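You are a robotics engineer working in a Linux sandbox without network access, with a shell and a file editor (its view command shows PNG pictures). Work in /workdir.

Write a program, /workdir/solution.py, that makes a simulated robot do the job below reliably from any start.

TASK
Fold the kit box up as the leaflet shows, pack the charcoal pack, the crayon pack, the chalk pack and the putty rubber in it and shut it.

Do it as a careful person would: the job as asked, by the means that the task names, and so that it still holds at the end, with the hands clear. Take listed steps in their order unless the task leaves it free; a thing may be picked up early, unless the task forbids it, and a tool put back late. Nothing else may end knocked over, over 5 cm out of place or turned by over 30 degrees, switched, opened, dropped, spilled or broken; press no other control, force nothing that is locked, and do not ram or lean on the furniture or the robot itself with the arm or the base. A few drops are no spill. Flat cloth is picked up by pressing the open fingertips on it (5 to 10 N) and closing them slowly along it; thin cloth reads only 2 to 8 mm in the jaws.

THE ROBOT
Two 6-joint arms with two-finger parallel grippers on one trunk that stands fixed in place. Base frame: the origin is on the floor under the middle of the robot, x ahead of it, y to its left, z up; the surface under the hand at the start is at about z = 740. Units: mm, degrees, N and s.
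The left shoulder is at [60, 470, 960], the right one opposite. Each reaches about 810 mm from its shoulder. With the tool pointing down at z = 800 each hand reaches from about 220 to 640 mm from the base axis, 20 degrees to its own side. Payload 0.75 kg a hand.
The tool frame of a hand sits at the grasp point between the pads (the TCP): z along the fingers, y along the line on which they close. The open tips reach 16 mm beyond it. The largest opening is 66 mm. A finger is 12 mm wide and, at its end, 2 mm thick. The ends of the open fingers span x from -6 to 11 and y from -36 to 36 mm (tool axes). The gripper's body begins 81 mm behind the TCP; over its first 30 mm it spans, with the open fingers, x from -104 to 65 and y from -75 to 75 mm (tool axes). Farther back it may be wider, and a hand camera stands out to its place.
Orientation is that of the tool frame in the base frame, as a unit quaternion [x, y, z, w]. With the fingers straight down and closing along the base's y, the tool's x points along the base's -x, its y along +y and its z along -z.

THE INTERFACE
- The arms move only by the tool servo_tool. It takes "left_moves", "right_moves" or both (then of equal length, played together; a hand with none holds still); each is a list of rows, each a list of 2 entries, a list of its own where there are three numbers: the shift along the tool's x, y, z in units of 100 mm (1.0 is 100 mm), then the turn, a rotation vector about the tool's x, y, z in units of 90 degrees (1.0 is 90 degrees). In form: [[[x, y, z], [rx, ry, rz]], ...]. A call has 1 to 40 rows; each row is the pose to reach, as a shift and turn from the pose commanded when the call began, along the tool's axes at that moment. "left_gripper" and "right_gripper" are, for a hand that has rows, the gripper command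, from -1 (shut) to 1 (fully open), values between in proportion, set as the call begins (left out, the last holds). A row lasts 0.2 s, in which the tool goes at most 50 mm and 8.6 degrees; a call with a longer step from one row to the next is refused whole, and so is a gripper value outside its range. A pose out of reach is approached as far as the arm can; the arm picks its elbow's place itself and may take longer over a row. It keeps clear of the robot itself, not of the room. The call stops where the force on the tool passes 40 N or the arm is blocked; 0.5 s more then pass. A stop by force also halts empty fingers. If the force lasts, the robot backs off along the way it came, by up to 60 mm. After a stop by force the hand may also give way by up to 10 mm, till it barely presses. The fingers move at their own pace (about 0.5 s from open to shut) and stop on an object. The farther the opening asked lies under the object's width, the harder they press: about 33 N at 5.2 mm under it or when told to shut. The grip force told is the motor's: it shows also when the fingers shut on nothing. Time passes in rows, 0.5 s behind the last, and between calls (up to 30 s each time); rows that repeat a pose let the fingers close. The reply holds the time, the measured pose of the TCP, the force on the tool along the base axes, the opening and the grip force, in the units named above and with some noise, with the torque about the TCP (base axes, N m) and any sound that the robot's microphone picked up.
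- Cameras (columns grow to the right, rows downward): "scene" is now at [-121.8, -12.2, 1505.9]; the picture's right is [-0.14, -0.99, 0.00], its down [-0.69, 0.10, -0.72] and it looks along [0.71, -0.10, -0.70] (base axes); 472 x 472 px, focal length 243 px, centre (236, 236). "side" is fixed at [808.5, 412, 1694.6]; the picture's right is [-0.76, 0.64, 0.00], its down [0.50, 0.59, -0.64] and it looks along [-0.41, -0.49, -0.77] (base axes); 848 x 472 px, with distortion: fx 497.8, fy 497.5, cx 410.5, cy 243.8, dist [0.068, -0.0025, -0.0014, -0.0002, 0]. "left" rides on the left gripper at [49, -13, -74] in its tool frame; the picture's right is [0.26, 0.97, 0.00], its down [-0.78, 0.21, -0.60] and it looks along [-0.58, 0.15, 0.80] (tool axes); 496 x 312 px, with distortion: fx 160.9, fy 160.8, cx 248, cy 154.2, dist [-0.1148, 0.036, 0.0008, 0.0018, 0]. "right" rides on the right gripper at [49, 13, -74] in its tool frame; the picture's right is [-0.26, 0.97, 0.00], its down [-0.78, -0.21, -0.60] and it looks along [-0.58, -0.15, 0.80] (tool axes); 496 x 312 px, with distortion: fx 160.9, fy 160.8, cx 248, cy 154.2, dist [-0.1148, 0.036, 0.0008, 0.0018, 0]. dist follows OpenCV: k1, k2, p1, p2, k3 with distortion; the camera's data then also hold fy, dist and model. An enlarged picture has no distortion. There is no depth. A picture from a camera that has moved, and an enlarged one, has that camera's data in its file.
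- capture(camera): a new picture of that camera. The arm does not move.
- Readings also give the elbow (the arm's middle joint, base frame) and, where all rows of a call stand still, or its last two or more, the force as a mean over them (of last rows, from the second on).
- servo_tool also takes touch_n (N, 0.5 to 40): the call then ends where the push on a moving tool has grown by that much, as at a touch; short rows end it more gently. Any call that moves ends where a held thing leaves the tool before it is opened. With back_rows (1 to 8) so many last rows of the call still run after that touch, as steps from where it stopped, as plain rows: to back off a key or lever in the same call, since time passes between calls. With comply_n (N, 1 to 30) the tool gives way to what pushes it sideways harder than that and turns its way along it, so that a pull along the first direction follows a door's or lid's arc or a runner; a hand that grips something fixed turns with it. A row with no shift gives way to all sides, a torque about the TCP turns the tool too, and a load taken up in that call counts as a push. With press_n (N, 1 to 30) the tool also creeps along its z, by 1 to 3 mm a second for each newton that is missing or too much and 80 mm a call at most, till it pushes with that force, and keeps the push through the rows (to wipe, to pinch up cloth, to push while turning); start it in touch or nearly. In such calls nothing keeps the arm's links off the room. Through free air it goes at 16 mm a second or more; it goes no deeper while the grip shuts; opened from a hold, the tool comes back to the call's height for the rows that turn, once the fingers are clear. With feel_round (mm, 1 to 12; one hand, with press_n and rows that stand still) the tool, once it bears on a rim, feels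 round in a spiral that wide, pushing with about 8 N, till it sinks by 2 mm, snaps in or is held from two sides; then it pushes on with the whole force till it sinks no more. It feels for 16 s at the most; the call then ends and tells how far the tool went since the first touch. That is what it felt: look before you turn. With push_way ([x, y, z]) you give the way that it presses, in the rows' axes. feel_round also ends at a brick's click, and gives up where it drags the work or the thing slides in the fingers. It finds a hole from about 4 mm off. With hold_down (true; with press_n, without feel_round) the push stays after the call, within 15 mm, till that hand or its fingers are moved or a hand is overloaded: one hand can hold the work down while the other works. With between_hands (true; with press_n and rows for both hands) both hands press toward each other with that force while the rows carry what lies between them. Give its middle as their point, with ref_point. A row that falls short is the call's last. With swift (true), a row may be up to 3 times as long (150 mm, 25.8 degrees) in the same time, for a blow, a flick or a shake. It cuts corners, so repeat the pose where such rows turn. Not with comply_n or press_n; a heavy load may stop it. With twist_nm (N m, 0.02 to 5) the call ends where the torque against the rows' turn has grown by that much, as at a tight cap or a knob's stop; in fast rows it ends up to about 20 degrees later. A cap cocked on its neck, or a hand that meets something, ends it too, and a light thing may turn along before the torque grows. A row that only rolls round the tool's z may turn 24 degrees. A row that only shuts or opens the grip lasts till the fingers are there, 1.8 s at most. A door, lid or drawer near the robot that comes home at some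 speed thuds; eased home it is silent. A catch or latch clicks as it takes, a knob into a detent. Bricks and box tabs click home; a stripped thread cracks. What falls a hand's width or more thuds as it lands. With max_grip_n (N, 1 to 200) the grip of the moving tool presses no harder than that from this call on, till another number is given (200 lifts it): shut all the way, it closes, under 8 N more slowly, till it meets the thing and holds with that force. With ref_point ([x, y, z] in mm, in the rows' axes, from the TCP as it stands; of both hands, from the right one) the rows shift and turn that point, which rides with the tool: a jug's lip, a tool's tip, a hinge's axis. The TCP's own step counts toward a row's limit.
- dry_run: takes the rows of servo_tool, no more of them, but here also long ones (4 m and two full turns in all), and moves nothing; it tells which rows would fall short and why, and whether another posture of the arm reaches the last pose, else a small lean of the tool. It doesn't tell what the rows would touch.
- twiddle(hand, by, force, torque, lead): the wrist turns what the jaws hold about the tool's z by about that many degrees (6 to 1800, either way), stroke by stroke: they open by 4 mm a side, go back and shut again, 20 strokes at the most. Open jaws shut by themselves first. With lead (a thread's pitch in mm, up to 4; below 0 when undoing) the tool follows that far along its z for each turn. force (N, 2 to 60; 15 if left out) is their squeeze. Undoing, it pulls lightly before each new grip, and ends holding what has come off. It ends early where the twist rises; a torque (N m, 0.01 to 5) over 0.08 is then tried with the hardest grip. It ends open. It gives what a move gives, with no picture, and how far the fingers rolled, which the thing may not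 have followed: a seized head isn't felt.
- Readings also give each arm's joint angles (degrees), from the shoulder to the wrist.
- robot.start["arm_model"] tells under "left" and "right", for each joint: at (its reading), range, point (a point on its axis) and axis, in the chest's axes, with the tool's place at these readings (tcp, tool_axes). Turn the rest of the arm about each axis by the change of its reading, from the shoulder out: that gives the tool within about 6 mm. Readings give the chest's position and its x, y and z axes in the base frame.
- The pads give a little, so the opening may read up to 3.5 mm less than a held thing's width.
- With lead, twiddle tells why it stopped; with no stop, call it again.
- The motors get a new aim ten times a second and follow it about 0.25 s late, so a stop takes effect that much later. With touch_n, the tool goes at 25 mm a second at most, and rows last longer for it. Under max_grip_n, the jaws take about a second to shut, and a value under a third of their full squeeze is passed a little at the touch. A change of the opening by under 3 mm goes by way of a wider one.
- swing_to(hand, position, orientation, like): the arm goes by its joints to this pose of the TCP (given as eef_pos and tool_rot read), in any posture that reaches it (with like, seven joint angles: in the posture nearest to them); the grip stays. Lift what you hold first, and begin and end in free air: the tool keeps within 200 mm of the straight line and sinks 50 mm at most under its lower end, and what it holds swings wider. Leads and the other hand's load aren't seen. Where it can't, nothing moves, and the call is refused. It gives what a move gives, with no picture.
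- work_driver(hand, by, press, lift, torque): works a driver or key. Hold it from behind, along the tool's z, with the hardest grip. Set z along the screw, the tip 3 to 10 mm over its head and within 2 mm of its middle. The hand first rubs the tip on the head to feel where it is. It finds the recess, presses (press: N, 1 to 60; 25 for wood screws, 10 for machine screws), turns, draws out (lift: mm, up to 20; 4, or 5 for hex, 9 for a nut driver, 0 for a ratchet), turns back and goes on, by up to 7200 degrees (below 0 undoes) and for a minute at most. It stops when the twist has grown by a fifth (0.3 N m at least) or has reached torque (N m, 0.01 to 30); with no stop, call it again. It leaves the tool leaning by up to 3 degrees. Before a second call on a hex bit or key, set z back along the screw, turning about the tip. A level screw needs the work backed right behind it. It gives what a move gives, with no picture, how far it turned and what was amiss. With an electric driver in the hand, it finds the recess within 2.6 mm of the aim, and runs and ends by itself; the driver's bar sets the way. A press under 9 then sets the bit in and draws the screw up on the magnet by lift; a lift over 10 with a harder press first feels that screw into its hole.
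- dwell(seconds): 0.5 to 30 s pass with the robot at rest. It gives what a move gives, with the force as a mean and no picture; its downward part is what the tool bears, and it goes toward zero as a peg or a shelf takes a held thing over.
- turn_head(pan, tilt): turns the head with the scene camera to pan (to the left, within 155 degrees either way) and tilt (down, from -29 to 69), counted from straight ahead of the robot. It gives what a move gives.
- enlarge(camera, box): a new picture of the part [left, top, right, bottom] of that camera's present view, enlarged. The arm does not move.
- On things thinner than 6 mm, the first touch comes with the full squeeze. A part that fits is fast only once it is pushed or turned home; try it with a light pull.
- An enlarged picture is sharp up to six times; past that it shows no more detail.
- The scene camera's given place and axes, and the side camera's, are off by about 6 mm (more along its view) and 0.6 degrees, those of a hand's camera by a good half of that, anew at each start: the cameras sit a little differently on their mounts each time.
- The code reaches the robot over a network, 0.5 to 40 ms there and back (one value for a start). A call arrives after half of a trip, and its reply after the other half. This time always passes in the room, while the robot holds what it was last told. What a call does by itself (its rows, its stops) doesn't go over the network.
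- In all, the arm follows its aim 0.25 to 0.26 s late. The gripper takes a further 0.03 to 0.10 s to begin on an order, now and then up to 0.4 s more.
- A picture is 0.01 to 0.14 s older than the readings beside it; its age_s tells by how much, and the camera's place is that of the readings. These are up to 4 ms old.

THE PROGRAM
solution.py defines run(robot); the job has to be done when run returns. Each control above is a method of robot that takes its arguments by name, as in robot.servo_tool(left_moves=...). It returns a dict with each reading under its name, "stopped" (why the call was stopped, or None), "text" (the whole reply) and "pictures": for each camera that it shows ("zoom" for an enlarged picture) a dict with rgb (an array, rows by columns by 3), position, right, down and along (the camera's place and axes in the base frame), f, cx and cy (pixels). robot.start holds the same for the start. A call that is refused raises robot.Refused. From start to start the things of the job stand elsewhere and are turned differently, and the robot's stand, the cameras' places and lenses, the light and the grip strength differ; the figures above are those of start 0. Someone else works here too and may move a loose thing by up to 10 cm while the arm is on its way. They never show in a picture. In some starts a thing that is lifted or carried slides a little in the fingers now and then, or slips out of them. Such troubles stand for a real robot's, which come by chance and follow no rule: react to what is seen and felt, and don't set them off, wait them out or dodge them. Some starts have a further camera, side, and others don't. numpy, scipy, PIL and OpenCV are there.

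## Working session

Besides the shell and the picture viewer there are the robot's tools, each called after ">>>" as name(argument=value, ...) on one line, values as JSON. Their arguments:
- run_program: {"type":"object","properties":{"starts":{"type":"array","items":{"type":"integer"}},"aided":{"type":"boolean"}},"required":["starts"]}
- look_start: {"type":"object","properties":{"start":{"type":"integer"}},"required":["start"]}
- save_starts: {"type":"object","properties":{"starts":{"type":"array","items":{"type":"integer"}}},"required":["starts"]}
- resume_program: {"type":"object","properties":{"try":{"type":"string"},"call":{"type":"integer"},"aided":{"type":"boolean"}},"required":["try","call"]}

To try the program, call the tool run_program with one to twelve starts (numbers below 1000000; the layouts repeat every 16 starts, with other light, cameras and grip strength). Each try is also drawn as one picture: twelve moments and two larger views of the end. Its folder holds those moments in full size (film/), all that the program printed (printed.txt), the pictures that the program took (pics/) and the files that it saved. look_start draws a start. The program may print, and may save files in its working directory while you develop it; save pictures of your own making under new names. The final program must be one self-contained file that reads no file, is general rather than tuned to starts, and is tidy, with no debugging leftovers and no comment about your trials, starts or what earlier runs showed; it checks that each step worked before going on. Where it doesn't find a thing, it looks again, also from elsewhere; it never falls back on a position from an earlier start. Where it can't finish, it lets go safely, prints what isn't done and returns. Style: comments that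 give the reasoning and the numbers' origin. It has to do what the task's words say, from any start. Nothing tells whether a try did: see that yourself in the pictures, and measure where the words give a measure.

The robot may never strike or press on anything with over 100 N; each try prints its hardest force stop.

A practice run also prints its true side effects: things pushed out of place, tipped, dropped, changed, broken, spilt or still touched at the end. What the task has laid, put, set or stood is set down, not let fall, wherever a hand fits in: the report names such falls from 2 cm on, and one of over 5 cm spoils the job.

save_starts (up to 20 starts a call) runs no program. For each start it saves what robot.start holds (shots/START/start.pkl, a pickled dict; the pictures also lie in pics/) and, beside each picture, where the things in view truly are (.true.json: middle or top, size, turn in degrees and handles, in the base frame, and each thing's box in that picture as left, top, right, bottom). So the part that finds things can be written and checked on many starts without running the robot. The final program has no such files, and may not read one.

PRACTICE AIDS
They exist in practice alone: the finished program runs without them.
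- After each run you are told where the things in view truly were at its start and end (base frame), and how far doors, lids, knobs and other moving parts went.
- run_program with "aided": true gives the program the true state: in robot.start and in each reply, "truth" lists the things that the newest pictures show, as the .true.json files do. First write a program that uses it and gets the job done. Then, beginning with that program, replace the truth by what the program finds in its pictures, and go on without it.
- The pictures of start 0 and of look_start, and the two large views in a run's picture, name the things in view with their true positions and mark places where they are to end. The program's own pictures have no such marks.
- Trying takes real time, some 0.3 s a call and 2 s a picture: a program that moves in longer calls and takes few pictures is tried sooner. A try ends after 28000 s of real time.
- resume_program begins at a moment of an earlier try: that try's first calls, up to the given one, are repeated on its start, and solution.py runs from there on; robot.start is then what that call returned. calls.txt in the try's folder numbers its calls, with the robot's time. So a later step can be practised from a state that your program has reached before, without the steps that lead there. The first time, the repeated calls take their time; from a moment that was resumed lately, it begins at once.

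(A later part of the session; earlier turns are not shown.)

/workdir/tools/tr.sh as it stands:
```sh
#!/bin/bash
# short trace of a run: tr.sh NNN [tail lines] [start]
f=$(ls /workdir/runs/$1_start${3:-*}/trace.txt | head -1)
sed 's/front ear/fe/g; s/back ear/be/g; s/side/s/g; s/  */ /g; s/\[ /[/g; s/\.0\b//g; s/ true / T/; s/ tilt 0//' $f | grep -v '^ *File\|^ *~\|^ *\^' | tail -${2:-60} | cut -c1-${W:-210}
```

```bash
cd /workdir; cat src/i_job.py
```

```text
# ---------------------------------------------------------------------------------------------------- the job
# For each kind of panel: the angle at which it is to rest, the least that will do, and what is added to the angle at
# which it is held for the give of fingers and box.  The wings lean in a little, so as to pass the sides; the flap
# stays short of square, since only its rubbing on the inner wall keeps the lid shut.
FOLDS = {'side': (91, 87, 3), 'ear': (87, 70, 0), 'wing': (98, 90, -1), 'flap': (77, 66, -1)}
# How the front wall and the lid may stand after a step, whether it has worked or not.
FRONT_STATES = [dict(zip(FRONT, angles)) for angles in ((0, 0, 6), (42, 1, 10), (50, 53, 50), (90, 80, 100), (90, 90, 90))]
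LID_STATES = [dict(back=back, lid=lid) for back, lid in ((0, 0), (13, 0), (30, 15), (50, 25), (50, 50), (70, 55), (88, 63),
                                                         (88, 78), (89, 91))]
# A step: its name, the creases that it moves (None if it leaves the box alone), a function that raises NoPlan for a box
# on which it cannot be done, and the function that does it.
Step = namedtuple('Step', 'name creases plan act')
MOST_TRIES = 7
# Where the base best lies (x, and y toward its front) for both arms to reach all of the blank, and later all of the box.
FOLDING_PLACE, PACKING_PLACE = (424, 60), (404, 25)


class Job(Packer):
    """Looks at the box, takes the step that is due by the leaflet, and looks again."""

    def __init__(self, robot):
        super().__init__(robot)
        self.tries, self.held, self.folded = Counter(), {}, set()
        self.looked = self.placed = self.squared = self.pressed = self.front_home = self.packed = False
        self.seatings, self.step, self.home = 0, None, FOLDING_PLACE

    def panel_steps(self, names):
        """Steps for those of the panels that do not stand yet, the ones far from the robot first."""
        box, steps = self.known.box, []
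        for name in sorted(names, key=lambda name: -box.crease(name)[0][0]):
            angle, (wanted, least, give) = box.angles[name], FOLDS[name.strip('+-').split()[-1]]
            if angle >= least:
                self.folded.add(name)
            # A crease has some play, which other steps take up.
            if name in self.folded and angle > least - 15:
                continue
            held = held_for(wanted) + give
            if name in self.held and angle > wanted - 25:
                held = min(self.held[name] + 1.3 * (wanted - angle), 172)
            creases = [crease for crease in CREASES if hangs_on(crease, name) or crease == PANELS[name][0]]
            if 'ear' in name and angle < -20 and self.tries['hook ' + name] <= 1 + self.tries['fold ' + name]:
                steps.append(Step('hook ' + name, creases, partial(self.plan_hook, name=name), partial(self.hook_ear, name)))
            elif 'ear' not in name and angle < 5:
                steps.append(Step('crack ' + name, [name], partial(self.plan_panel, name=name, held=held),
                                  partial(self.crack, name)))
            else:
                plan = partial(self.plan_ear if 'ear' in name else self.plan_sweep, name=name, held=held)
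                steps.append(Step('fold ' + name, creases, plan, partial(self.fold, name, wanted, held)))
        return steps

    def plan_panel(self, box, name, held):
        """A place for a crack has to do for the sweep too; the crack shoves the box by 10 mm."""
        self.plan_crack(box, name)
        shoved = box.origin - 10 * box.crease(name)[1]
        self.plan_sweep(Box(*shoved[:2], box.yaw, {**box.angles, name: 11}), name, held)

    def fold(self, name, wanted, held):
        (self.fold_ear if 'ear' in name else self.sweep)(name, wanted, held)
        self.held[name] = held

    def front_steps(self):
        box = self.known.box
        if stands(box):
            # The wall soon springs open if its tabs are not in, so after four seatings it counts without the two clicks.
            if self.pressed and (self.clicks >= 2 or self.seatings >= 4):
                self.front_home = True
                for name in CREASES:
                    if name in FRONT or 'side' in name or 'front ear' in name:
                        self.known.set_crease(name, 89.5, .7)
                return []
            if not self.pressed:
                return [Step('press the front', FRONT, self.plan_press, self.press)]
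            return [Step('seat the front', FRONT, self.plan_roll, self.roll)]
        self.clicks = self.seatings = 0
        if not self.squared and box.angles['front'] < 70:
            return [Step('square the sides', ['side+', 'side-'], self.plan_square, self.square)]
        if box.angles['front'] > 28:
            return [Step('roll the front', FRONT, self.plan_roll, self.roll)]
        if box.angles['front'] + box.angles['inner'] < 4.5 and self.tries['crack inner'] < 2 * self.tries['raise the front'] + 3:
            return [Step('crack inner', FRONT, partial(self.plan_crack, name='inner'), partial(self.crack, 'inner'))]
        return [Step('raise the front', FRONT, self.plan_raise, self.raise_front)]

    def square(self):
        self.square_sides()
        self.squared = True

    def roll(self):
        self.plan_roll(self.known.box)
        self.pressed = self.squared = False
        self.roll_front()
        self.seatings += 1

    def press(self):
        self.press_front()
        self.pressed = True

    def plan_rest(self, box):
        """The box stays where it is packed, so the place has to do for all that is left."""
        for name, slot in self.slots(box).items():
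            if name not in self.stowed:
                self.plan_carry(slot, [(slot, 0)], box)
        self.plan_lift(box)
        self.plan_shut(box.but({'back': 13}))

    def plan_shut(self, box):
        self.plan_swing(box)
        self.plan_tuck(box)

    def pack(self, name):
        box = self.known.box
        if not self.stowed:
            self.plan_rest(box)
        slot = self.slots(box)[name]
        self.plan_carry(slot, [(slot, 0)], box)
        try:
            self.stow(name)
        except NoPlan:                   # it takes a leaning grip where it lies, and an upright one in the box
            self.set_aside(name, box)

    def count_packs(self):
        """All four packs have to be seen in the box before it is shut."""
        views = self.look()
        for name in PACKS:
            found = [fit_pack(view, view.pose(self.known.state), self.packs[name], self.known.box) for view in views]
            if not any(found):
                del self.stowed[name], self.packs[name]
        self.packed = len(self.stowed) == len(PACKS)

    def pack_steps(self):
        if self.home != PACKING_PLACE:
            self.home, self.placed = PACKING_PLACE, False
        for name in self.slots(self.known.box):
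            if name not in self.stowed:
                return [Step('pack the ' + name, None, self.plan_rest, partial(self.pack, name))]
        return [] if self.packed else [Step('count the packs', None, None, self.count_packs)]

    def lid_steps(self):
        angles = self.known.box.angles
        if angles['back'] > 80 and angles['back'] + angles['lid'] > 176:
            return []
        if angles['back'] + angles['lid'] < 8:
            return [Step('lift the lid', ['back', 'lid'], self.plan_lift, self.lift_lid)]
        return [Step('shut the lid', ['back', 'lid', 'flap'], self.plan_shut, self.shut_lid)]

    def due(self):
        """The steps that may come next."""
        missing = [name for name in PACKS if name not in self.packs]
        if missing:
            return [Step('find the ' + missing[0], None, None, partial(self.seek, missing[0]))]
        if not self.front_home or len(self.folded) < 9:
            home = self.places()[0]
            for name, pack in self.packs.items():
                if self.intrusion(pack, home) > 12 and self.tries['move the ' + name] < 3:
                    return [Step('move the ' + name, None, None, partial(self.set_aside, name, home))]
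        steps = []
        if not self.front_home:
            steps = (self.panel_steps(['side+', 'side-']) or self.panel_steps([name for name in CREASES if 'ear' in name])
                     or self.front_steps())
        if not self.packed:
            steps = steps or self.panel_steps(['wing+', 'wing-', 'flap']) or self.pack_steps()
        return steps or self.lid_steps()

    def places(self):
        """Places for the box between the arms and clear of the leaflet, those with most room for both arms first."""
        box = self.known.box
        toward, found = np.sign(box.way(0, -1)[1]), []
        for x, y, yaw in product(range(354, 455, 10), (25, 60, 90, 125), range(-15, 16, 5)):
            place = Box(x, toward * y, 90 + toward * (90 + yaw), box.angles)
            if self.leaflet_gap((place.edges()[0], 0)) > 11 and x - 130 > self.table[0]:
                found.append((abs(x - self.home[0]) / 10 + abs(y - self.home[1]) / 20 + abs(yaw) / 4, place))
        if not found:
            raise Trouble('there is no room for the box')
        return [place for _, place in sorted(found, key=lambda entry: entry[0])]

    def relocate(self, steps):
        """Slides the box to where one of the steps can be done, if possible even when it lands a little off."""
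        box = self.known.box
        packs = [pack for name, pack in self.packs.items() if name not in self.stowed]
        places = [place for place in self.places() if all(
            np.min(box.toward(place, k).gaps(pack.spheres())) > 6 for pack in packs for k in (.25, .5, .75, 1))]
        for errors, step, place in product(((-5, 5), (0,)), [step for step in steps if step.plan], places):
            there = np.abs(place.edges()[0] - box.edges()[0]).max() < 8
            try:
                for error in errors:
                    step.plan(Box(place.origin[0] + error, place.origin[1], place.yaw, box.angles))
            except NoPlan:
                continue
            if there and not self.placed:
                self.placed = self.looked = True
                return
            for share in (1, .6, .3):    # a long way may take more than one hold
                try:
                    self.drag(box.toward(place, share))
                except NoPlan:
                    continue
                self.placed = share == 1
                return
        raise Trouble('there is no place where the hands can ' + steps[0].name)

    def take(self, steps):
        """Does the first of the steps that can be done where the box is, or else moves the box."""
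        for step in steps:
            self.step, self.failures = step, self.tries[step.name]
            if self.failures >= MOST_TRIES:
                return False
            if self.placed or not step.plan:
                self.tries[step.name] += 1
                self.looked = step.creases is None
                try:
                    step.act()
                    self.step = None
                    return True
                except NoPlan:
                    if not step.plan:
                        raise
                    self.tries[step.name] -= 1
        self.step, self.failures, self.looked = None, 0, False
        self.tries['move the box to ' + steps[0].name] += 1
        if self.tries['move the box to ' + steps[0].name] > MOST_TRIES:
            return False
        self.relocate(steps)
        return True

    def withdraw(self):
        """After trouble: a pack goes back to where it was taken, the fingers let go, and the hands rise."""
        for hand in self.hands:
            hand.restart()
        for hand in self.hands:
            if hand.load and hand.width > 12:
                try:
                    self.set_down(hand, hand.load.taken)
                except Trouble:
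                    self.drop_off(hand)
            hand.load = None
        for hand, shift in product(sorted(self.hands, key=lambda hand: -hand.opening), (0, 15, 30, 35)):
            try:
                if not shift and hand.opening < hand.width + 1 and hand.width > 1.5:
                    self.move(hand, [hand.aim] * 3, min(hand.width + 20, OPEN), max_grip_n=200)
                elif shift and hand.aim.p[2] < TABLE + 200 and self.clearance(hand, hand.aim) < 60:
                    self.move(hand, [hand.in_reach(shifted(hand.aim, shift * unit(UP - .5 * hand.aim.R[:, 2])))], max_grip_n=200)
            except Trouble:
                pass

    def drop_off(self, hand):
        """Lays a load that cannot be taken anywhere down right under the hand."""
        try:
            self.move(hand, [hand.in_reach(shifted(hand.aim, (hand.load.taken.p[2] - hand.aim.p[2]) * UP))], touch_n=12)
        except Trouble:
            pass
        try:
            self.release(hand)
        except Trouble:
            pass

    def advance(self):
        """Looks if need be and takes one step; False when there is none to take."""
        if not self.tints:
            self.calibrate()
        elif not self.looked:
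            self.look(LID_STATES if self.packed else [] if self.front_home or not self.tries['crack inner'] else FRONT_STATES)
        self.looked = True
        steps = self.due()
        self.left = [step.name for step in steps]
        return bool(steps) and self.take(steps)

    def work(self):
        self.left, troubles = ['find the box'], 0
        while troubles < 40:
            try:
                if not self.advance():
                    break
            except Trouble as trouble:
                print('%s: %s' % (self.step.name if self.step else 'between steps', trouble))
                for name in self.step and self.step.creases or ():
                    self.known.loosen(CREASE_AT + CREASES.index(name), 12)
                self.withdraw()
                self.looked, self.step, troubles = False, None, troubles + 1
        try:
            self.park_both()
        except Trouble:
            self.withdraw()
        print('Not done: %s, and what comes after that.' % ', '.join(self.left) if self.left else 'The box is packed and shut.')


def run(robot):
    Job(robot).work()
```

```bash
cd /workdir; cat runs/077_start426/printed.txt | cut -c1-200 | tail -30; wc -l runs/077_start426/trace.txt; W=200 tools/tr.sh 077 75 426
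```

```text
184 runs/077_start426/trace.txt
[492] l slid: e [1. -1. -1.] F [9. -5. 5.] w 46.3 g 1 front=90.4 top=96.5 inner=19.9
[494] l rolled: e [0. -1. 0.] F [9. -4. 6.] w 40.7 g 2 front=90.3 top=97.5 inner=60.2
[496] l low: e [1. -2. -1.] F [10. -4. 9.] w 40.2 g 1 front=89.1 top=96.7 inner=62.4
[498] l pinched: e [-1. -1. -0.] F [-12. 15. -3.] w 9.4 g 33 front=90.5 top=68.5 inner=111.5
[501] l one finger: e [0. -4. -1.] F [-1. 10. 19.] w 25.4 g 3 front=89.7 top=79.6 inner=100.8
TEXT 502 ['heard: click, click']
[503] l stroked: e [2. -5. -0.] F [4. 6. 19.] w 25.2 g 2 front=89.6 top=81.7 inner=98.7
[515] look [428. 50.] 181 err [0.4 -1.5] 0.2 | s- 94/90 | fe+ 88/90 | fe- 85/90 | be+ 89/85 | front 89/90 | top 74/82 | inner 100/98
== 515 t=985 real=1175 press the front
[518] confirm 4.1 236/267 177/204
[522] l pressed: e [-0. -0. -2.] F [-4. 2. 21.] w 30.1 g 0 front=89.5 top=87.7 inner=91.5
[532] look [428. 50.] 181 err [1.1 -1.1] 0.3 | s- 94/90 | fe- 85/90 | be+ 89/85 | top 88/88 | inner 90/91
== 532 t=1015 real=1204 crack wing-, crack flap, crack wing+
[535] confirm 1.6 282/311 96/103
[542] r tilted: e [7. 2. -5.] F [-6. -2. 20.] w 31.7 g 0 wing-=11
[554] look [420. 52.] 179 err [1.1 -1.1] -0.2 | be+ 88/85 | wing- 10/11
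== 554 t=1058 real=1245 fold wing-, crack flap, crack wing+
[558] confirm 0.2 234/242 131/134
[566] r held 162 by 0 N: e [3. 2. -4.] F [-1. 1. 3.] w 53.7 g 0 wing-=170
[577] look [423. 50.] 178 err [1.4 -0.9] 0.5 | be+ 88/85 | wing- 103/?
== 577 t=1104 real=1295 crack flap, crack wing+
[580] confirm 0.3 251/281 159/177
[587] r tilted: e [0. -0. -5.] F [1. 5. 13.] w 31.7 g 0 flap=6
[599] look [426. 61.] 177 err [0.9 -0.8] 0.3 | be+ 88/85 | flap 5/6
== 599 t=1141 real=1339 crack flap, crack wing+
[602] confirm 0.2 265/385 181/271
[609] r tilted: e [-0. 2. -2.] F [6. 11. 18.] w 41.6 g 16 flap=36
[621] look [430. 74.] 177 err [1.4 -1.3] 0 | be+ 88/85 | wing- 103/101 | flap 14/15
== 621 t=1182 real=1383 fold flap, crack wing+
[625] confirm 0.3 218/232 125/133
[633] r held 129 by 1.2 N: e [-0. -2. -3.] F [6. 4. 2.] w 54.2 g 1 flap=134
[644] look [430. 75.] 177 err [1.6 -1.5] 0.1 | be+ 89/85 | flap 80/79
== 644 t=1231 real=1448 crack wing+
drag to [434. 60.] 180
[648] confirm 0.2 227/273 176/216
[662] look [435. 61.] 180 err [1.2 -1.9] -0.4 | be+ 89/85
== 662 t=1266 real=1493 crack wing+
[665] confirm 0.2 327/344 222/236
[672] r tilted: e [-2. 1. -5.] F [7. 3. 12.] w 32.2 g 0 wing+=8
[684] look [446. 65.] 181 err [0.8 -1.2] -0.3 | be+ 89/85 | wing+ 6/8
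== 684 t=1303 real=1543 fold wing+
[688] confirm 0.2 205/228 103/138
[696] r held 162 by 0 N: e [-0. 3. -7.] F [1. 0. -1.] w 53.6 g 0 wing+=8
[707] look [445. 69.] 184 err [1.5 -1.7] -0 | be+ 89/85
== 707 t=1354 real=1598 fold wing+
drag to [434. 60.] 180
[711] confirm 0.2 231/277 182/209
[725] look [437. 62.] 181 err [0.6 -1.4] -0.4 | be+ 89/85
== 725 t=1392 real=1650 fold wing+
drag to [434. 60.] 180
[729] confirm 0.1 220/268 183/209
[743] look [434. 61.] 180 err [1.2 -1.2] -0.1 | be+ 89/85
== 743 t=1426 real=1697 fold wing+
drag to [434. 60.] 180
[747] confirm 0.2 223/268 185/210
[761] look [434. 60.] 180 err [1.2 -1.8] -0.2 | be+ 89/85
== 761 t=1458 real=1741 fold wing+
drag to [434. 60.] 180
[765] confirm 0.2 218/265 184/209
[779] look [434. 60.] 180 err [1.1 -1.6] -0.2 | be+ 89/85
== 779 t=1493 real=1785 fold wing+
drag to [434. 60.] 180
[783] confirm 0.2 224/268 179/206
[797] look [434. 60.] 180 err [0.8 -1.7] -0.2 | be+ 89/85
== 797 t=1527 real=1826 fold wing+
drag to [434. 60.] 180
[801] confirm 0.2 227/268 186/210
[815] look [434. 60.] 180 err [0.9 -1.8] -0.1 | be+ 88/85
== 815 t=1559 real=1864 fold wing+
drag to [434. 60.] 180
[819] confirm 0.2 224/267 185/208
[833] look [434. 60.] 180 err [0.6 -1.7] -0.2 | be+ 88/85
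== 833 t=1590 real=1903 fold wing+
Not done: fold wing+, and what comes after that.
== 835 t=1598 real=1910 end
```

```bash
cd /workdir; cat src/f_fold.py
```

```text
WIDTH = {'side+': 53, 'side-': 53, 'wing+': 45, 'wing-': 45, 'flap': 45, 'inner': 52}      # from crease to free edge
TILT = 27.
PRESS = 25.
# A crease is stiff for its first 15 degrees and then gives way at a steady torque, so of several creases in a row
# only the most loaded one bends.  The tables give angles of the front wall, its top and the inner wall.
FRONT = 'front', 'top', 'inner'
LIFT = [(0, 1, 4), (10, 5, 9), (25, 8, 13), (50, 7, 12), (82, 5, 10)]       # with the edge on one finger's pad
# Under one fingertip; with how far from its crease the inner wall is touched, the tool's tilt, and the push.  The top
# has to press the ears down, and takes more load than the inner crease only as long as the tip is close to that.
ROLL = [(0, 1, 7, 13, 50, 0), (66, 3, 8, 13, 48, 3), (91, 5, 10, 13, 45, 6), (91, 45, 12, 12, 38, 14),
        (91, 94, 14, 12, 22, 16), (91, 80, 12, 33, 22, 3), (91, 95, 22, 35, 18, 7), (90, 96, 38, 38, 12, 8),
        (89, 96, 52, 41, 3, 9), (89, 96, 64, 44, -6, 11)]


def stands(box):
    """Whether the front wall is up; unless the inner wall is down behind it, it springs back to about 50 degrees."""
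    return box.angles['front'] > 75


class Folder(Handler):

    def spots(self, name):
        """Places along a crease at which to take its panel, with their costs."""
        reach = 0 if name == 'inner' else 60 if 'side' in name else 30
        return [(spot, abs(spot) / 15) for spot in range(-reach, reach + 1, 30)]

    def far_from(self, name):
        """Places on the base, with their costs, at which to hold it while a panel at one of its ends is folded."""
        end = np.sign(PANELS[name][1][1])
        if self.stowed:                  # the middle row leaves a gap at one end
            return [(u, v, 0) for u, v in product((55, -55), (0, 10, 20))]
        return [(u, -end * v, abs(u) / 30 + v / 30) for u, v in product((0, 40, -40), (0, 30, 55))]

    def plan_crack(self, box, name):
        hinge, out, _ = box.crease(name)
        span = WIDTH[name] + 10

        def maker(spot, flip, lean):
            def pose(tilt, inward=0., down=0., shove=0.):
                """The tool is tilted about the inner fingertip, which stands 11 mm inside the crease."""
                tip = hinge + spot * np.cross(UP, out) - (11 + inward) * out + (HALF + 5.5 * abs(sind(lean))) * UP
                return tip_at(tip, tilted(out, tilt, flip) @ about_y(lean), -flip * span / 2, -down * UP - shove * out)
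            return pose

        return self.best([Plan(hand, [(make(-4, -7), box), (make(TILT, TILT / 5), box)], span, abs(lean) / 6 + cost, make)
                          for hand, (spot, cost), flip, lean in product(self.hands, self.spots(name), (1, -1), (0, 12, -12))
                          for make in [maker(spot, flip, lean)]], NAMES)

    def crack(self, name):
        """Gives a flat panel a first bend, after which its edge stays high enough for a fingertip to get under it.

        One fingertip presses the card down beside the crease, the other is closed on the cut edge and takes it up by
        friction as the tool tilts.  The edge slips at about 1.5 degrees for each newton on it, and 30 degrees are
        needed.  So the hand also shoves the box along the table: then the friction of the arm's joints cannot take
        the force off the edge.
        """
        box = self.known.box
        plan = self.plan_crack(box, name)
        hand, pose, span, out = plan.hand, plan.make, plan.opening, box.crease(name)[1]
        level = -np.degrees(np.arcsin(CARD_TOP / span))              # one tip on the card, the other on the table
        start, seat = (shifted(pose(level - 2, inward), span * sind(2) * UP) for inward in (-7, 0))
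        self.make_room(plan)
        self.arrive((hand, start, span))
        # The outer tip first runs along the table against the edge, which puts the inner one right whatever the error.
        self.move(hand, [shifted(start, 7 * UP), start], step=14)
        self.move(hand, [start._replace(push=-2 * UP), seat._replace(push=-2 * UP - 3 * out)], step=4)
        self.move(hand, [pose(level - 1, 0, 4, 3), pose(level - 1, 0, PRESS, 6)])
        down = PRESS + np.clip(PRESS - 1 - hand.force[2], 0, 12)     # a stretched arm loses much of it to friction
        # The load passes to the inner tip while the fingers close slowly, so that the outer one bites low on the edge.
        self.move(hand, [pose(tilt, 0, down, 8) for tilt in np.linspace(level - .7, level + 2, 6)], span - 18, max_grip_n=4)
        tilts = np.r_[level + 2:3:.7, 3:TILT:1.4, [TILT] * 8]
        way = [pose(tilt, tilt / 5, down, 10) for tilt in tilts]
        self.move(hand, way[:8], span - 22, max_grip_n=15)
        self.move(hand, way[8:])
        self.trace(hand, 'tilted', name, True)
        slipped = hand.width < WIDTH[name] - 10
        self.move(hand, [shifted(hand.now, 0)._replace(push=-5 * UP)])
        self.move(hand, [shifted(hand.aim, 0), shifted(hand.aim, 12 * UP)], span, max_grip_n=200)
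        self.move(hand, [hand.backed(hand.aim)])
        self.known.set_crease(name, 2 if slipped else 11, 4)

    def plan_sweep(self, box, name, held):
        (hinge, out, _), parent = box.crease(name), PANELS[name][0]

        def maker(spot, flip, lean, tilt):
            R = tilted(-out, tilt, -flip) @ about_y(lean)
            face = out * sind(tilt + 4) + UP * cosd(tilt + 4)            # the pad leans out by 4 degrees

            def pose(angle, along=0., across=0.):
                """The fingertip reaches 13 mm past the edge, and pushes along the panel and across it."""
                e, n = out * cosd(angle) + UP * sind(angle), UP * cosd(angle) - out * sind(angle)
                tip = hinge + spot * np.cross(UP, out) + WIDTH[name] * e - HALF * n - 13 * (face if angle < 86 - tilt else e)
                tip[2] = max(tip[2], TABLE)
                return tip_at(tip + 5.5 * abs(sind(lean)) * (face if angle < 90 else -n), R, flip * SLACK / 2,
                              across * n - along * e)
            return pose

        stages = [(angle, box.but({name: angle})) for angle in (40, 75, 110, held) if angle > box.angles[name]]
        strokes = [Plan(hand, [(shifted(make(box.angles[name]), 10 * out), box)] + [(make(angle), b) for angle, b in stages],
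                        SLACK, abs(lean) / 10 + cost + (14 - tilt) / 5, make)
                   for hand, (spot, cost), flip, lean, tilt
                   in product(self.hands, self.spots(name), (1, -1), (0, 20, -20, 35, -35), (7, 14))
                   for make in [maker(spot, flip, lean, tilt)]]
        # The other hand presses on the neighbouring panel, clear of where this one comes down.
        (u, v), (du, dv) = PANELS[name][1:3]
        spots = [(u - far * du + aside * dv, v - far * dv + aside * du, far / 30 + abs(aside) / 15)
                 for far, aside in product((75, 110, 140), (0, 30, -30, 60, -60))]
        return self.best_pair(strokes, [n for n in NAMES if hangs_on(n, name)] + [parent],
                              self.holds(parent, spots, [box] + [b for _, b in stages]), [parent])

    def sweep(self, name, wanted, held):
        """Bends a panel on over with the pad of one finger, so far that it springs back to the wanted angle."""
        box = self.known.box
        stroke, hold = self.plan_sweep(box, name, held)
        hand, pose, out, start = stroke.hand, stroke.make, box.crease(name)[1], box.angles[name]
        spot = self.take_places(stroke, hold, shifted(stroke.stations[0][0], UP))
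        arc = np.linspace(start, held, int((held - start) / 8) + 2)
        force = 14.
        self.held_move(hand, spot, [pose(angle, 5 * (angle < 55), min(2 + (angle - start) / 7, force)) for angle in arc], step=8)
        for _ in range(4):
            miss = (pose(held).p - hand.now.p) @ (UP * cosd(held) - out * sind(held))
            force = np.clip(force + miss, 0, 26)
            self.held_move(hand, spot, [pose(held, 0, force)] * (14 if 'side' in name else 7))
        self.trace(hand, 'held %.0f by %.1f N' % (held, force), name, True)
        self.held_move(hand, spot, [pose(angle) for angle in np.linspace(held, wanted - 15, 7)], step=14)
        self.let_go()
        self.known.set_crease(name, wanted, 12)
        for ear in CREASES:
            if PANELS[ear][0] == name:           # their feet were pressed on the front and back walls
                self.known.set_crease(ear, -18, 15)

    def plan_ear(self, box, name, held):
        hinge, out, inward = box.crease(name)
        rise, start = np.cross(out, inward) * np.sign(np.cross(out, inward)[2]), box.angles[name]

        def maker(swings, lean, flip):
            def pose(angle, force=0., clear=0.):
                """A high push would tip the side wall in, and the ear's foot would catch in the next crease."""
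                e, n = out * cosd(angle) + inward * sind(angle), inward * cosd(angle) - out * sind(angle)
                swing, far = np.interp(angle, (25, 100), swings), np.interp(angle, (25, 70), (52, 46))
                R = tilted(-out * cosd(swing) - unit(inward * [1, 1, 0]) * sind(swing), lean, flip)
                return against(hinge - 17 * rise + far * e - HALF * n, n, R, 0, force, clear)
            return pose

        stages = [(angle, box.but({name: angle})) for angle in (25, 60, 100, held) if angle > start]
        strokes = [Plan(hand, [(make(start, 0, 18), box)] + [(make(angle), b) for angle, b in stages], 0,
                        (first + 40) / 4 + abs(last - 20) / 10 + (lean - 33) / 5, make)
                   for hand, first, last, lean, flip in product(self.hands, (-40, -25, -10, 5), (0, 20), (33, 42), (1, -1))
                   for make in [maker((first, last), lean, flip)]]
        strokes = [plan for plan in strokes if self.room(plan.hand.spheres(plan.stations[0][0], 0), box, ['front', 'back']) > 2]
        return self.best_pair(strokes, [name, PANELS[name][0], 'base', 'front', 'back'],
                              self.holds('base', self.far_from(name), [b for _, b in stages[-2:]]), ['base'])

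    def fold_ear(self, name, wanted, held):
        """Pushes an ear round its upright crease with the shut fingers, tips first."""
        box = self.known.box
        stroke, hold = self.plan_ear(box, name, held)
        hand, pose, start = stroke.hand, stroke.make, box.angles[name]
        spot = self.take_places(stroke, hold, stroke.stations[0][0])
        force = 5.
        self.held_move(hand, spot, [pose(angle, force * (angle - start) / (held - start))
                                    for angle in np.linspace(start, held, int((held - start) / 8) + 2)])
        for _ in range(4):
            miss = (pose(held).p - hand.now.p) @ pose(held, 1).push
            force = np.clip(force + miss, -4, 14)
            self.held_move(hand, spot, [pose(held, force)] * 7)
        self.trace(hand, 'held %.0f by %.1f N' % (held, force), [name, PANELS[name][0]], True)
        self.held_move(hand, spot, [pose(angle) for angle in np.linspace(held, wanted - 25, 6)], step=14)
        self.let_go()
        self.known.set_crease(name, wanted, 10)
        self.unsettle(PANELS[name][0])

    def unsettle(self, *names):
        """A push on a neighbour moves a crease within its play of some 8 degrees."""
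        for name in names:
            self.known.loosen(CREASE_AT + CREASES.index(name), 4)

    def plan_hook(self, box, name):
        hinge, out, inward = box.crease(name)
        rise, start = np.cross(out, inward) * np.sign(np.cross(out, inward)[2]), box.angles[name]

        def maker(R):
            def pose(angle, force=0., clear=0.):
                """13 mm behind their end the shut fingers are about 14 mm thick either way; there they meet the top edge."""
                e, n = out * cosd(angle) + inward * sind(angle), inward * cosd(angle) - out * sind(angle)
                return tip_at(hinge + 24 * rise + 33 * e - (9 + clear) * n + 14 * R[:, 2], R, 0, force * n)
            return pose

        strokes = [Plan(hand, [(make(start, 0, 14), box), (make(20), box.but({name: 20}))], 0, cost, make)
                   for hand in self.hands for R, cost in leaning(hand, hinge, (0, 15, 28, 38), (0, 30, -30))
                   for make in [maker(R)]]
        return self.best_pair(strokes, [name], self.holds('base', self.far_from(name), [box]), ['base'])

    def hook_ear(self, name):
        """Draws an ear that is bent backward in by its top edge; from behind it, the hand would be out of reach."""
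        box = self.known.box
        stroke, hold = self.plan_hook(box, name)
        hand, pose = stroke.hand, stroke.make
        spot = self.take_places(stroke, hold, stroke.stations[0][0])
        self.held_move(hand, spot, [pose(angle, 3) for angle in np.r_[box.angles[name]:20:8, [20] * 12]])
        self.trace(hand, 'hooked', [name], True)
        self.held_move(hand, spot, [pose(-5, 0, 3)])
        self.let_go()
        self.known.set_crease(name, 0, 10)
        self.unsettle(PANELS[name][0])

    def plan_square(self, box):
        def plans(name):
            hinge, out, _ = box.crease(name)
            away = (WIDTH[name] * max(cosd(box.angles[name]), 0) + 14) * out
            for hand, v, tilt, flip, lean in product(self.hands, (0, 50, -50), (0, 12), (1, -1), (0, 20, -20)):
                # The finger's back slopes by 22 degrees, and meets the wall's top edge 15 mm over the tip.
                point = hinge + v * np.cross(UP, out) + 38 * UP + (15 * sind(22 - tilt) - 5) * out
                pose = against(point, -out, tilted(-out, tilt, flip) @ about_y(lean))
                yield Plan(hand, [(pose, box), (shifted(pose, away), box)], 0, abs(v) / 30 + abs(lean) / 10)

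        return self.best_pair(plans('side+'), NAMES, plans('side-'), NAMES)

    def square_sides(self):
        """Pushes both sides upright at once.  A crease has some 8 degrees of play, which folding the ears takes up
        outward; then the ears stand too high for the front to be rolled over them."""
        plans = self.plan_square(self.known.box)
        hands, (inner, outer) = [plan.hand for plan in plans], zip(*([pose for pose, _ in plan.stations] for plan in plans))
        self.arrive(*((hand, pose, 0) for hand, pose in zip(hands, outer)))
        self.move_together(hands, [outer], 18)
        self.move_together(hands, [inner] * 4, 6)
        for hand in hands: self.trace(hand, 'squared', ['side+', 'side-'], True)
        self.move_together(hands, [outer])
        self.let_go()
        for name in ('side+', 'side-'):
            self.known.set_crease(name, 90, 2)

    def plan_raise(self, box):
        inward = box.way(0, 1)
        pad = UP * sind(41) - inward * cosd(41)                          # up along the lower finger's pad

        def maker(u, flip, lean):
            def lift(stage, along=0., across=0.):
                """Pose with the inner wall's edge on the lower finger's pad, and the box as it is then."""
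                b = box.but(dict(zip(FRONT, along_table(LIFT, stage))))
                edge, (_, to_crease, normal) = b.on('inner', u, -213, -HALF), b.frames['inner'][0].T
                tip = edge + 14 * to_crease if to_crease[2] < -pad[2] else edge - min(14, (edge[2] - TABLE - 1) / pad[2]) * pad
                return tip_at(tip + 5.5 * abs(sind(lean)) * pad, tilted(inward, 45, flip) @ about_y(lean), -flip * SLACK / 2,
                              along * to_crease + across * normal), b
            return lift

        strokes = [Plan(hand, [(shifted(lift(0)[0], -12 * inward), box), lift(2), lift(4)], SLACK, abs(lean) / 6 + abs(u) / 15, lift)
                   for hand, u, flip, lean in product(self.hands, (0, 15, -15), (1, -1), (0, 12, -12))
                   for lift in [maker(u, flip, lean)]]
        return self.best_pair(strokes, NAMES, self.holds('base', self.far_from('front'), [b for _, b in strokes[0].stations]), ['base'])

    def raise_front(self):
        """Lifts the front wall by the inner wall's edge, so far that both fingers can then get behind it."""
        box = self.known.box
        stroke, hold = self.plan_raise(box)
        hand, lift, inward = stroke.hand, stroke.make, box.way(0, 1)
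        spot = self.take_places(stroke, hold, stroke.stations[0][0])
        names = ['front', 'top', 'inner', 'front ear+', 'front ear-', 'side+', 'side-']
        self.held_move(hand, spot, [lift(0, 3)[0]] + [lift(k, 3 * (k < 1.5), 1 + 1.5 * k)[0] for k in np.linspace(0, 2, 9)], step=6)
        self.trace(hand, 'lift 2', names, True)
        self.held_move(hand, spot, [lift(k, 0, 1 + 1.5 * k)[0] for k in np.r_[2:4:.25, [4] * 20]])
        self.trace(hand, 'lift 4', names, True)
        self.held_move(hand, spot, [lift(3)[0], lift(2.6)[0], shifted(lift(2.6)[0], -50 * inward)], step=20)
        self.let_go()
        for name, angle in zip(FRONT, (42, 1, 9)):
            self.known.set_crease(name, angle, 8)

    def pincher(self, box, u, flip, lean):
        def pinch(v, height, opening, down=0., out=0.):
            """The fingers straddle the front wall, leaning in so that the inner one touches with its tip at v."""
            R = tilted(box.way(0, 1), -8, flip) @ about_y(lean)
            return tip_at(box.at(u, v, height + 5.5 * abs(sind(lean))), R, flip * opening / 2, box.way(0, -out, -down))
        return pinch

    def plan_roll(self, box):
        """A wall that stands has been rolled before and is only seated again."""
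        inward, start = box.way(0, 1), [box.angles[name] for name in FRONT]
        table = [(*np.maximum(row[:3], np.minimum(start, (91, 60, 45) if i else 180)), *row[3:]) for i, row in enumerate(ROLL)]

        def maker(u, flip, lean):
            def roll(stage, more=0., clear=0.):
                """Pose, box and opening with the upper tip on the inner wall and the lower behind the front wall."""
                *angles, far, tilt, force = along_table(table, stage)
                b = box.but(dict(zip(FRONT, angles)))
                point, normal = b.on('inner', u, -161.4 - far, -HALF), b.frames['inner'][0][:, 2]
                opening = np.interp(stage, (2, 2.01, 4, 4.01, 6, 6.01), (34, 26, 26, 46, 46, 40))
                pose = against(point, normal, tilted(inward, tilt, flip) @ about_y(lean), flip * opening / 2, force + more, clear)
                # Once the inner wall is level, the push on it no longer holds the front wall up.
                return pose._replace(push=pose.push + np.interp(stage, (3, 4, 5, 6), (0, 7, 4, 0)) * inward), b, opening
            return roll

        strokes, seated = [], box.but(dict.fromkeys(FRONT, 90))
        for hand, u, flip, lean in product(self.hands, (0, 20, -20), (1, -1), (0, 15, -15)):
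            roll, pinch = maker(u, flip, lean), self.pincher(box, u, flip, lean)
            first = roll(0, 0, 20)[0]
            stations = [(shifted(first, -45 * first.R[:, 2]), box), (first, box)] + [roll(stage)[:2] for stage in (2, 4, 7)]
            strokes.append(Plan(hand, stations * (not stands(box)) + [(pinch(-76, 5, 40), seated), (pinch(-93.5, 5, 24), seated)],
                                40, abs(lean) / 6 + abs(u) / 15, (roll, pinch)))
        return self.best_pair(strokes, NAMES, self.holds('base', self.far_from('front'), [box, seated]), ['base'])

    def roll_front(self):
        """Raises the front wall, and rolls its top and the inner wall over the ears till the tabs are home."""
        stroke, hold = self.plan_roll(self.known.box)
        hand, (roll, pinch) = stroke.hand, stroke.make
        spot = self.take_places(stroke, hold, stroke.stations[0][0])

        def follow(stages, more=0.):
            self.held_move(hand, spot, [roll(stage, more)[0] for stage in stages], roll(stages[-1])[2], hold_n=FIRM, max_grip_n=200)

        if not stands(self.known.box):
            self.held_move(hand, spot, [stroke.stations[1][0]], roll(0)[2], step=18)
            follow(np.linspace(0, 2, 8))
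            self.trace(hand, 'upright', FRONT + ('front ear+', 'front ear-', 'side+', 'side-'), True)
            follow(np.linspace(2.1, 4, 12))
            more, (pose, bent, _) = 0., roll(4)
            for _ in range(5):
                self.trace(hand, 'top by %.0f' % more, FRONT + ('front ear+', 'front ear-', 'side+', 'side-'), True)
                miss = (pose.p - hand.now.p) @ bent.frames['inner'][0][:, 2]
                if miss < 2:
                    break
                more = min(more + miss, 8)
                follow([4] * 9, more)
            follow([4.5, 5, 5.5, 6])
            self.trace(hand, 'slid', FRONT, True)
            follow([6.5, 7, 7.5, 8, 8.5, 9, 9, 9])
            self.trace(hand, 'rolled', FRONT, True)
        self.seat_front(hand, spot, pinch)

    def seat_front(self, hand, spot, pinch):
        """The tabs scrape the base from 21 degrees on, and only a pinch at the wall's foot gets them over their slots.

        The pinch also keeps them from dropping, so then one fingertip holds the wall there and strokes it down.
        """
        go = partial(self.held_move, hand, spot, step=4, hold_n=FIRM)
        go([pinch(-76, 4, 40, 8, 8)] * 3, 40, max_grip_n=200)
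        self.trace(hand, 'low', FRONT, True)
        go([pinch(v, 5, v + 107.5, 2, 10) for v in (-76, -81, -87, -92) + (-93.5,) * 6], 0, step=7)
        self.trace(hand, 'pinched', FRONT, True)
        go([pinch(-93.5, 6, 14, 0, 18)] * 2)
        go([pinch(-93.5, 6, 24, 0, 18)] * 4 + [pinch(-93.5, 6, 24, 10, 22)] * 8 + [pinch(-93.5, 3, 24, 14, 22)] * 6, 24, step=6)
        self.trace(hand, 'one finger', FRONT, True)
        for _ in range(3):
            if self.clicks < 2:
                go([pinch(-93.5, 3, 24, 0, 7)] + [pinch(-93.5, 17, 24, -4, 7)] * 3 + [pinch(-93.5, 17, 24, 0, 22)] * 3
                   + [pinch(-93.5, 11, 24, 14, 22)] * 6 + [pinch(-93.5, 3, 24, 14, 22)] * 3, step=3)
                self.trace(hand, 'stroked', FRONT, True)
        go([pinch(-93.5, 5, 24)] * 2)
        go([hand.aim] * 2 + [hand.backed(hand.aim)], OPEN, step=20)
        self.let_go()
        for name, angle in zip(FRONT, (90, 80, 100)):
            self.known.set_crease(name, angle, 8)

    def plan_press(self, box):
        return self.best([Plan(hand, [(tip_at(box.at(0, -96.5, 58), R), box)], 30, abs(tilt) / 3)
                          for hand, tilt, flip in product(self.hands, (0, 12, -12), (1, -1))
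                          for R in [tilted(box.way(1, 0), 0, flip) @ about_y(tilt)]], NAMES)

    def press_front(self):
        """Presses on the front wall's top with both fingertips, which takes the tabs through their slots."""
        plan = self.plan_press(self.known.box)
        hand, top = plan.hand, plan.stations[0][0]
        self.make_room(plan)
        self.arrive((hand, shifted(top, -30 * UP), plan.opening))
        self.move(hand, [shifted(top, 10 * UP), top], step=12)
        for force in (14, 28):
            self.move(hand, [top._replace(push=-force * UP)] * 4)
        self.trace(hand, 'pressed', FRONT, True)
        self.move(hand, [top, hand.backed(top)])
        for name in FRONT:
            self.known.set_crease(name, 90, 4)
```

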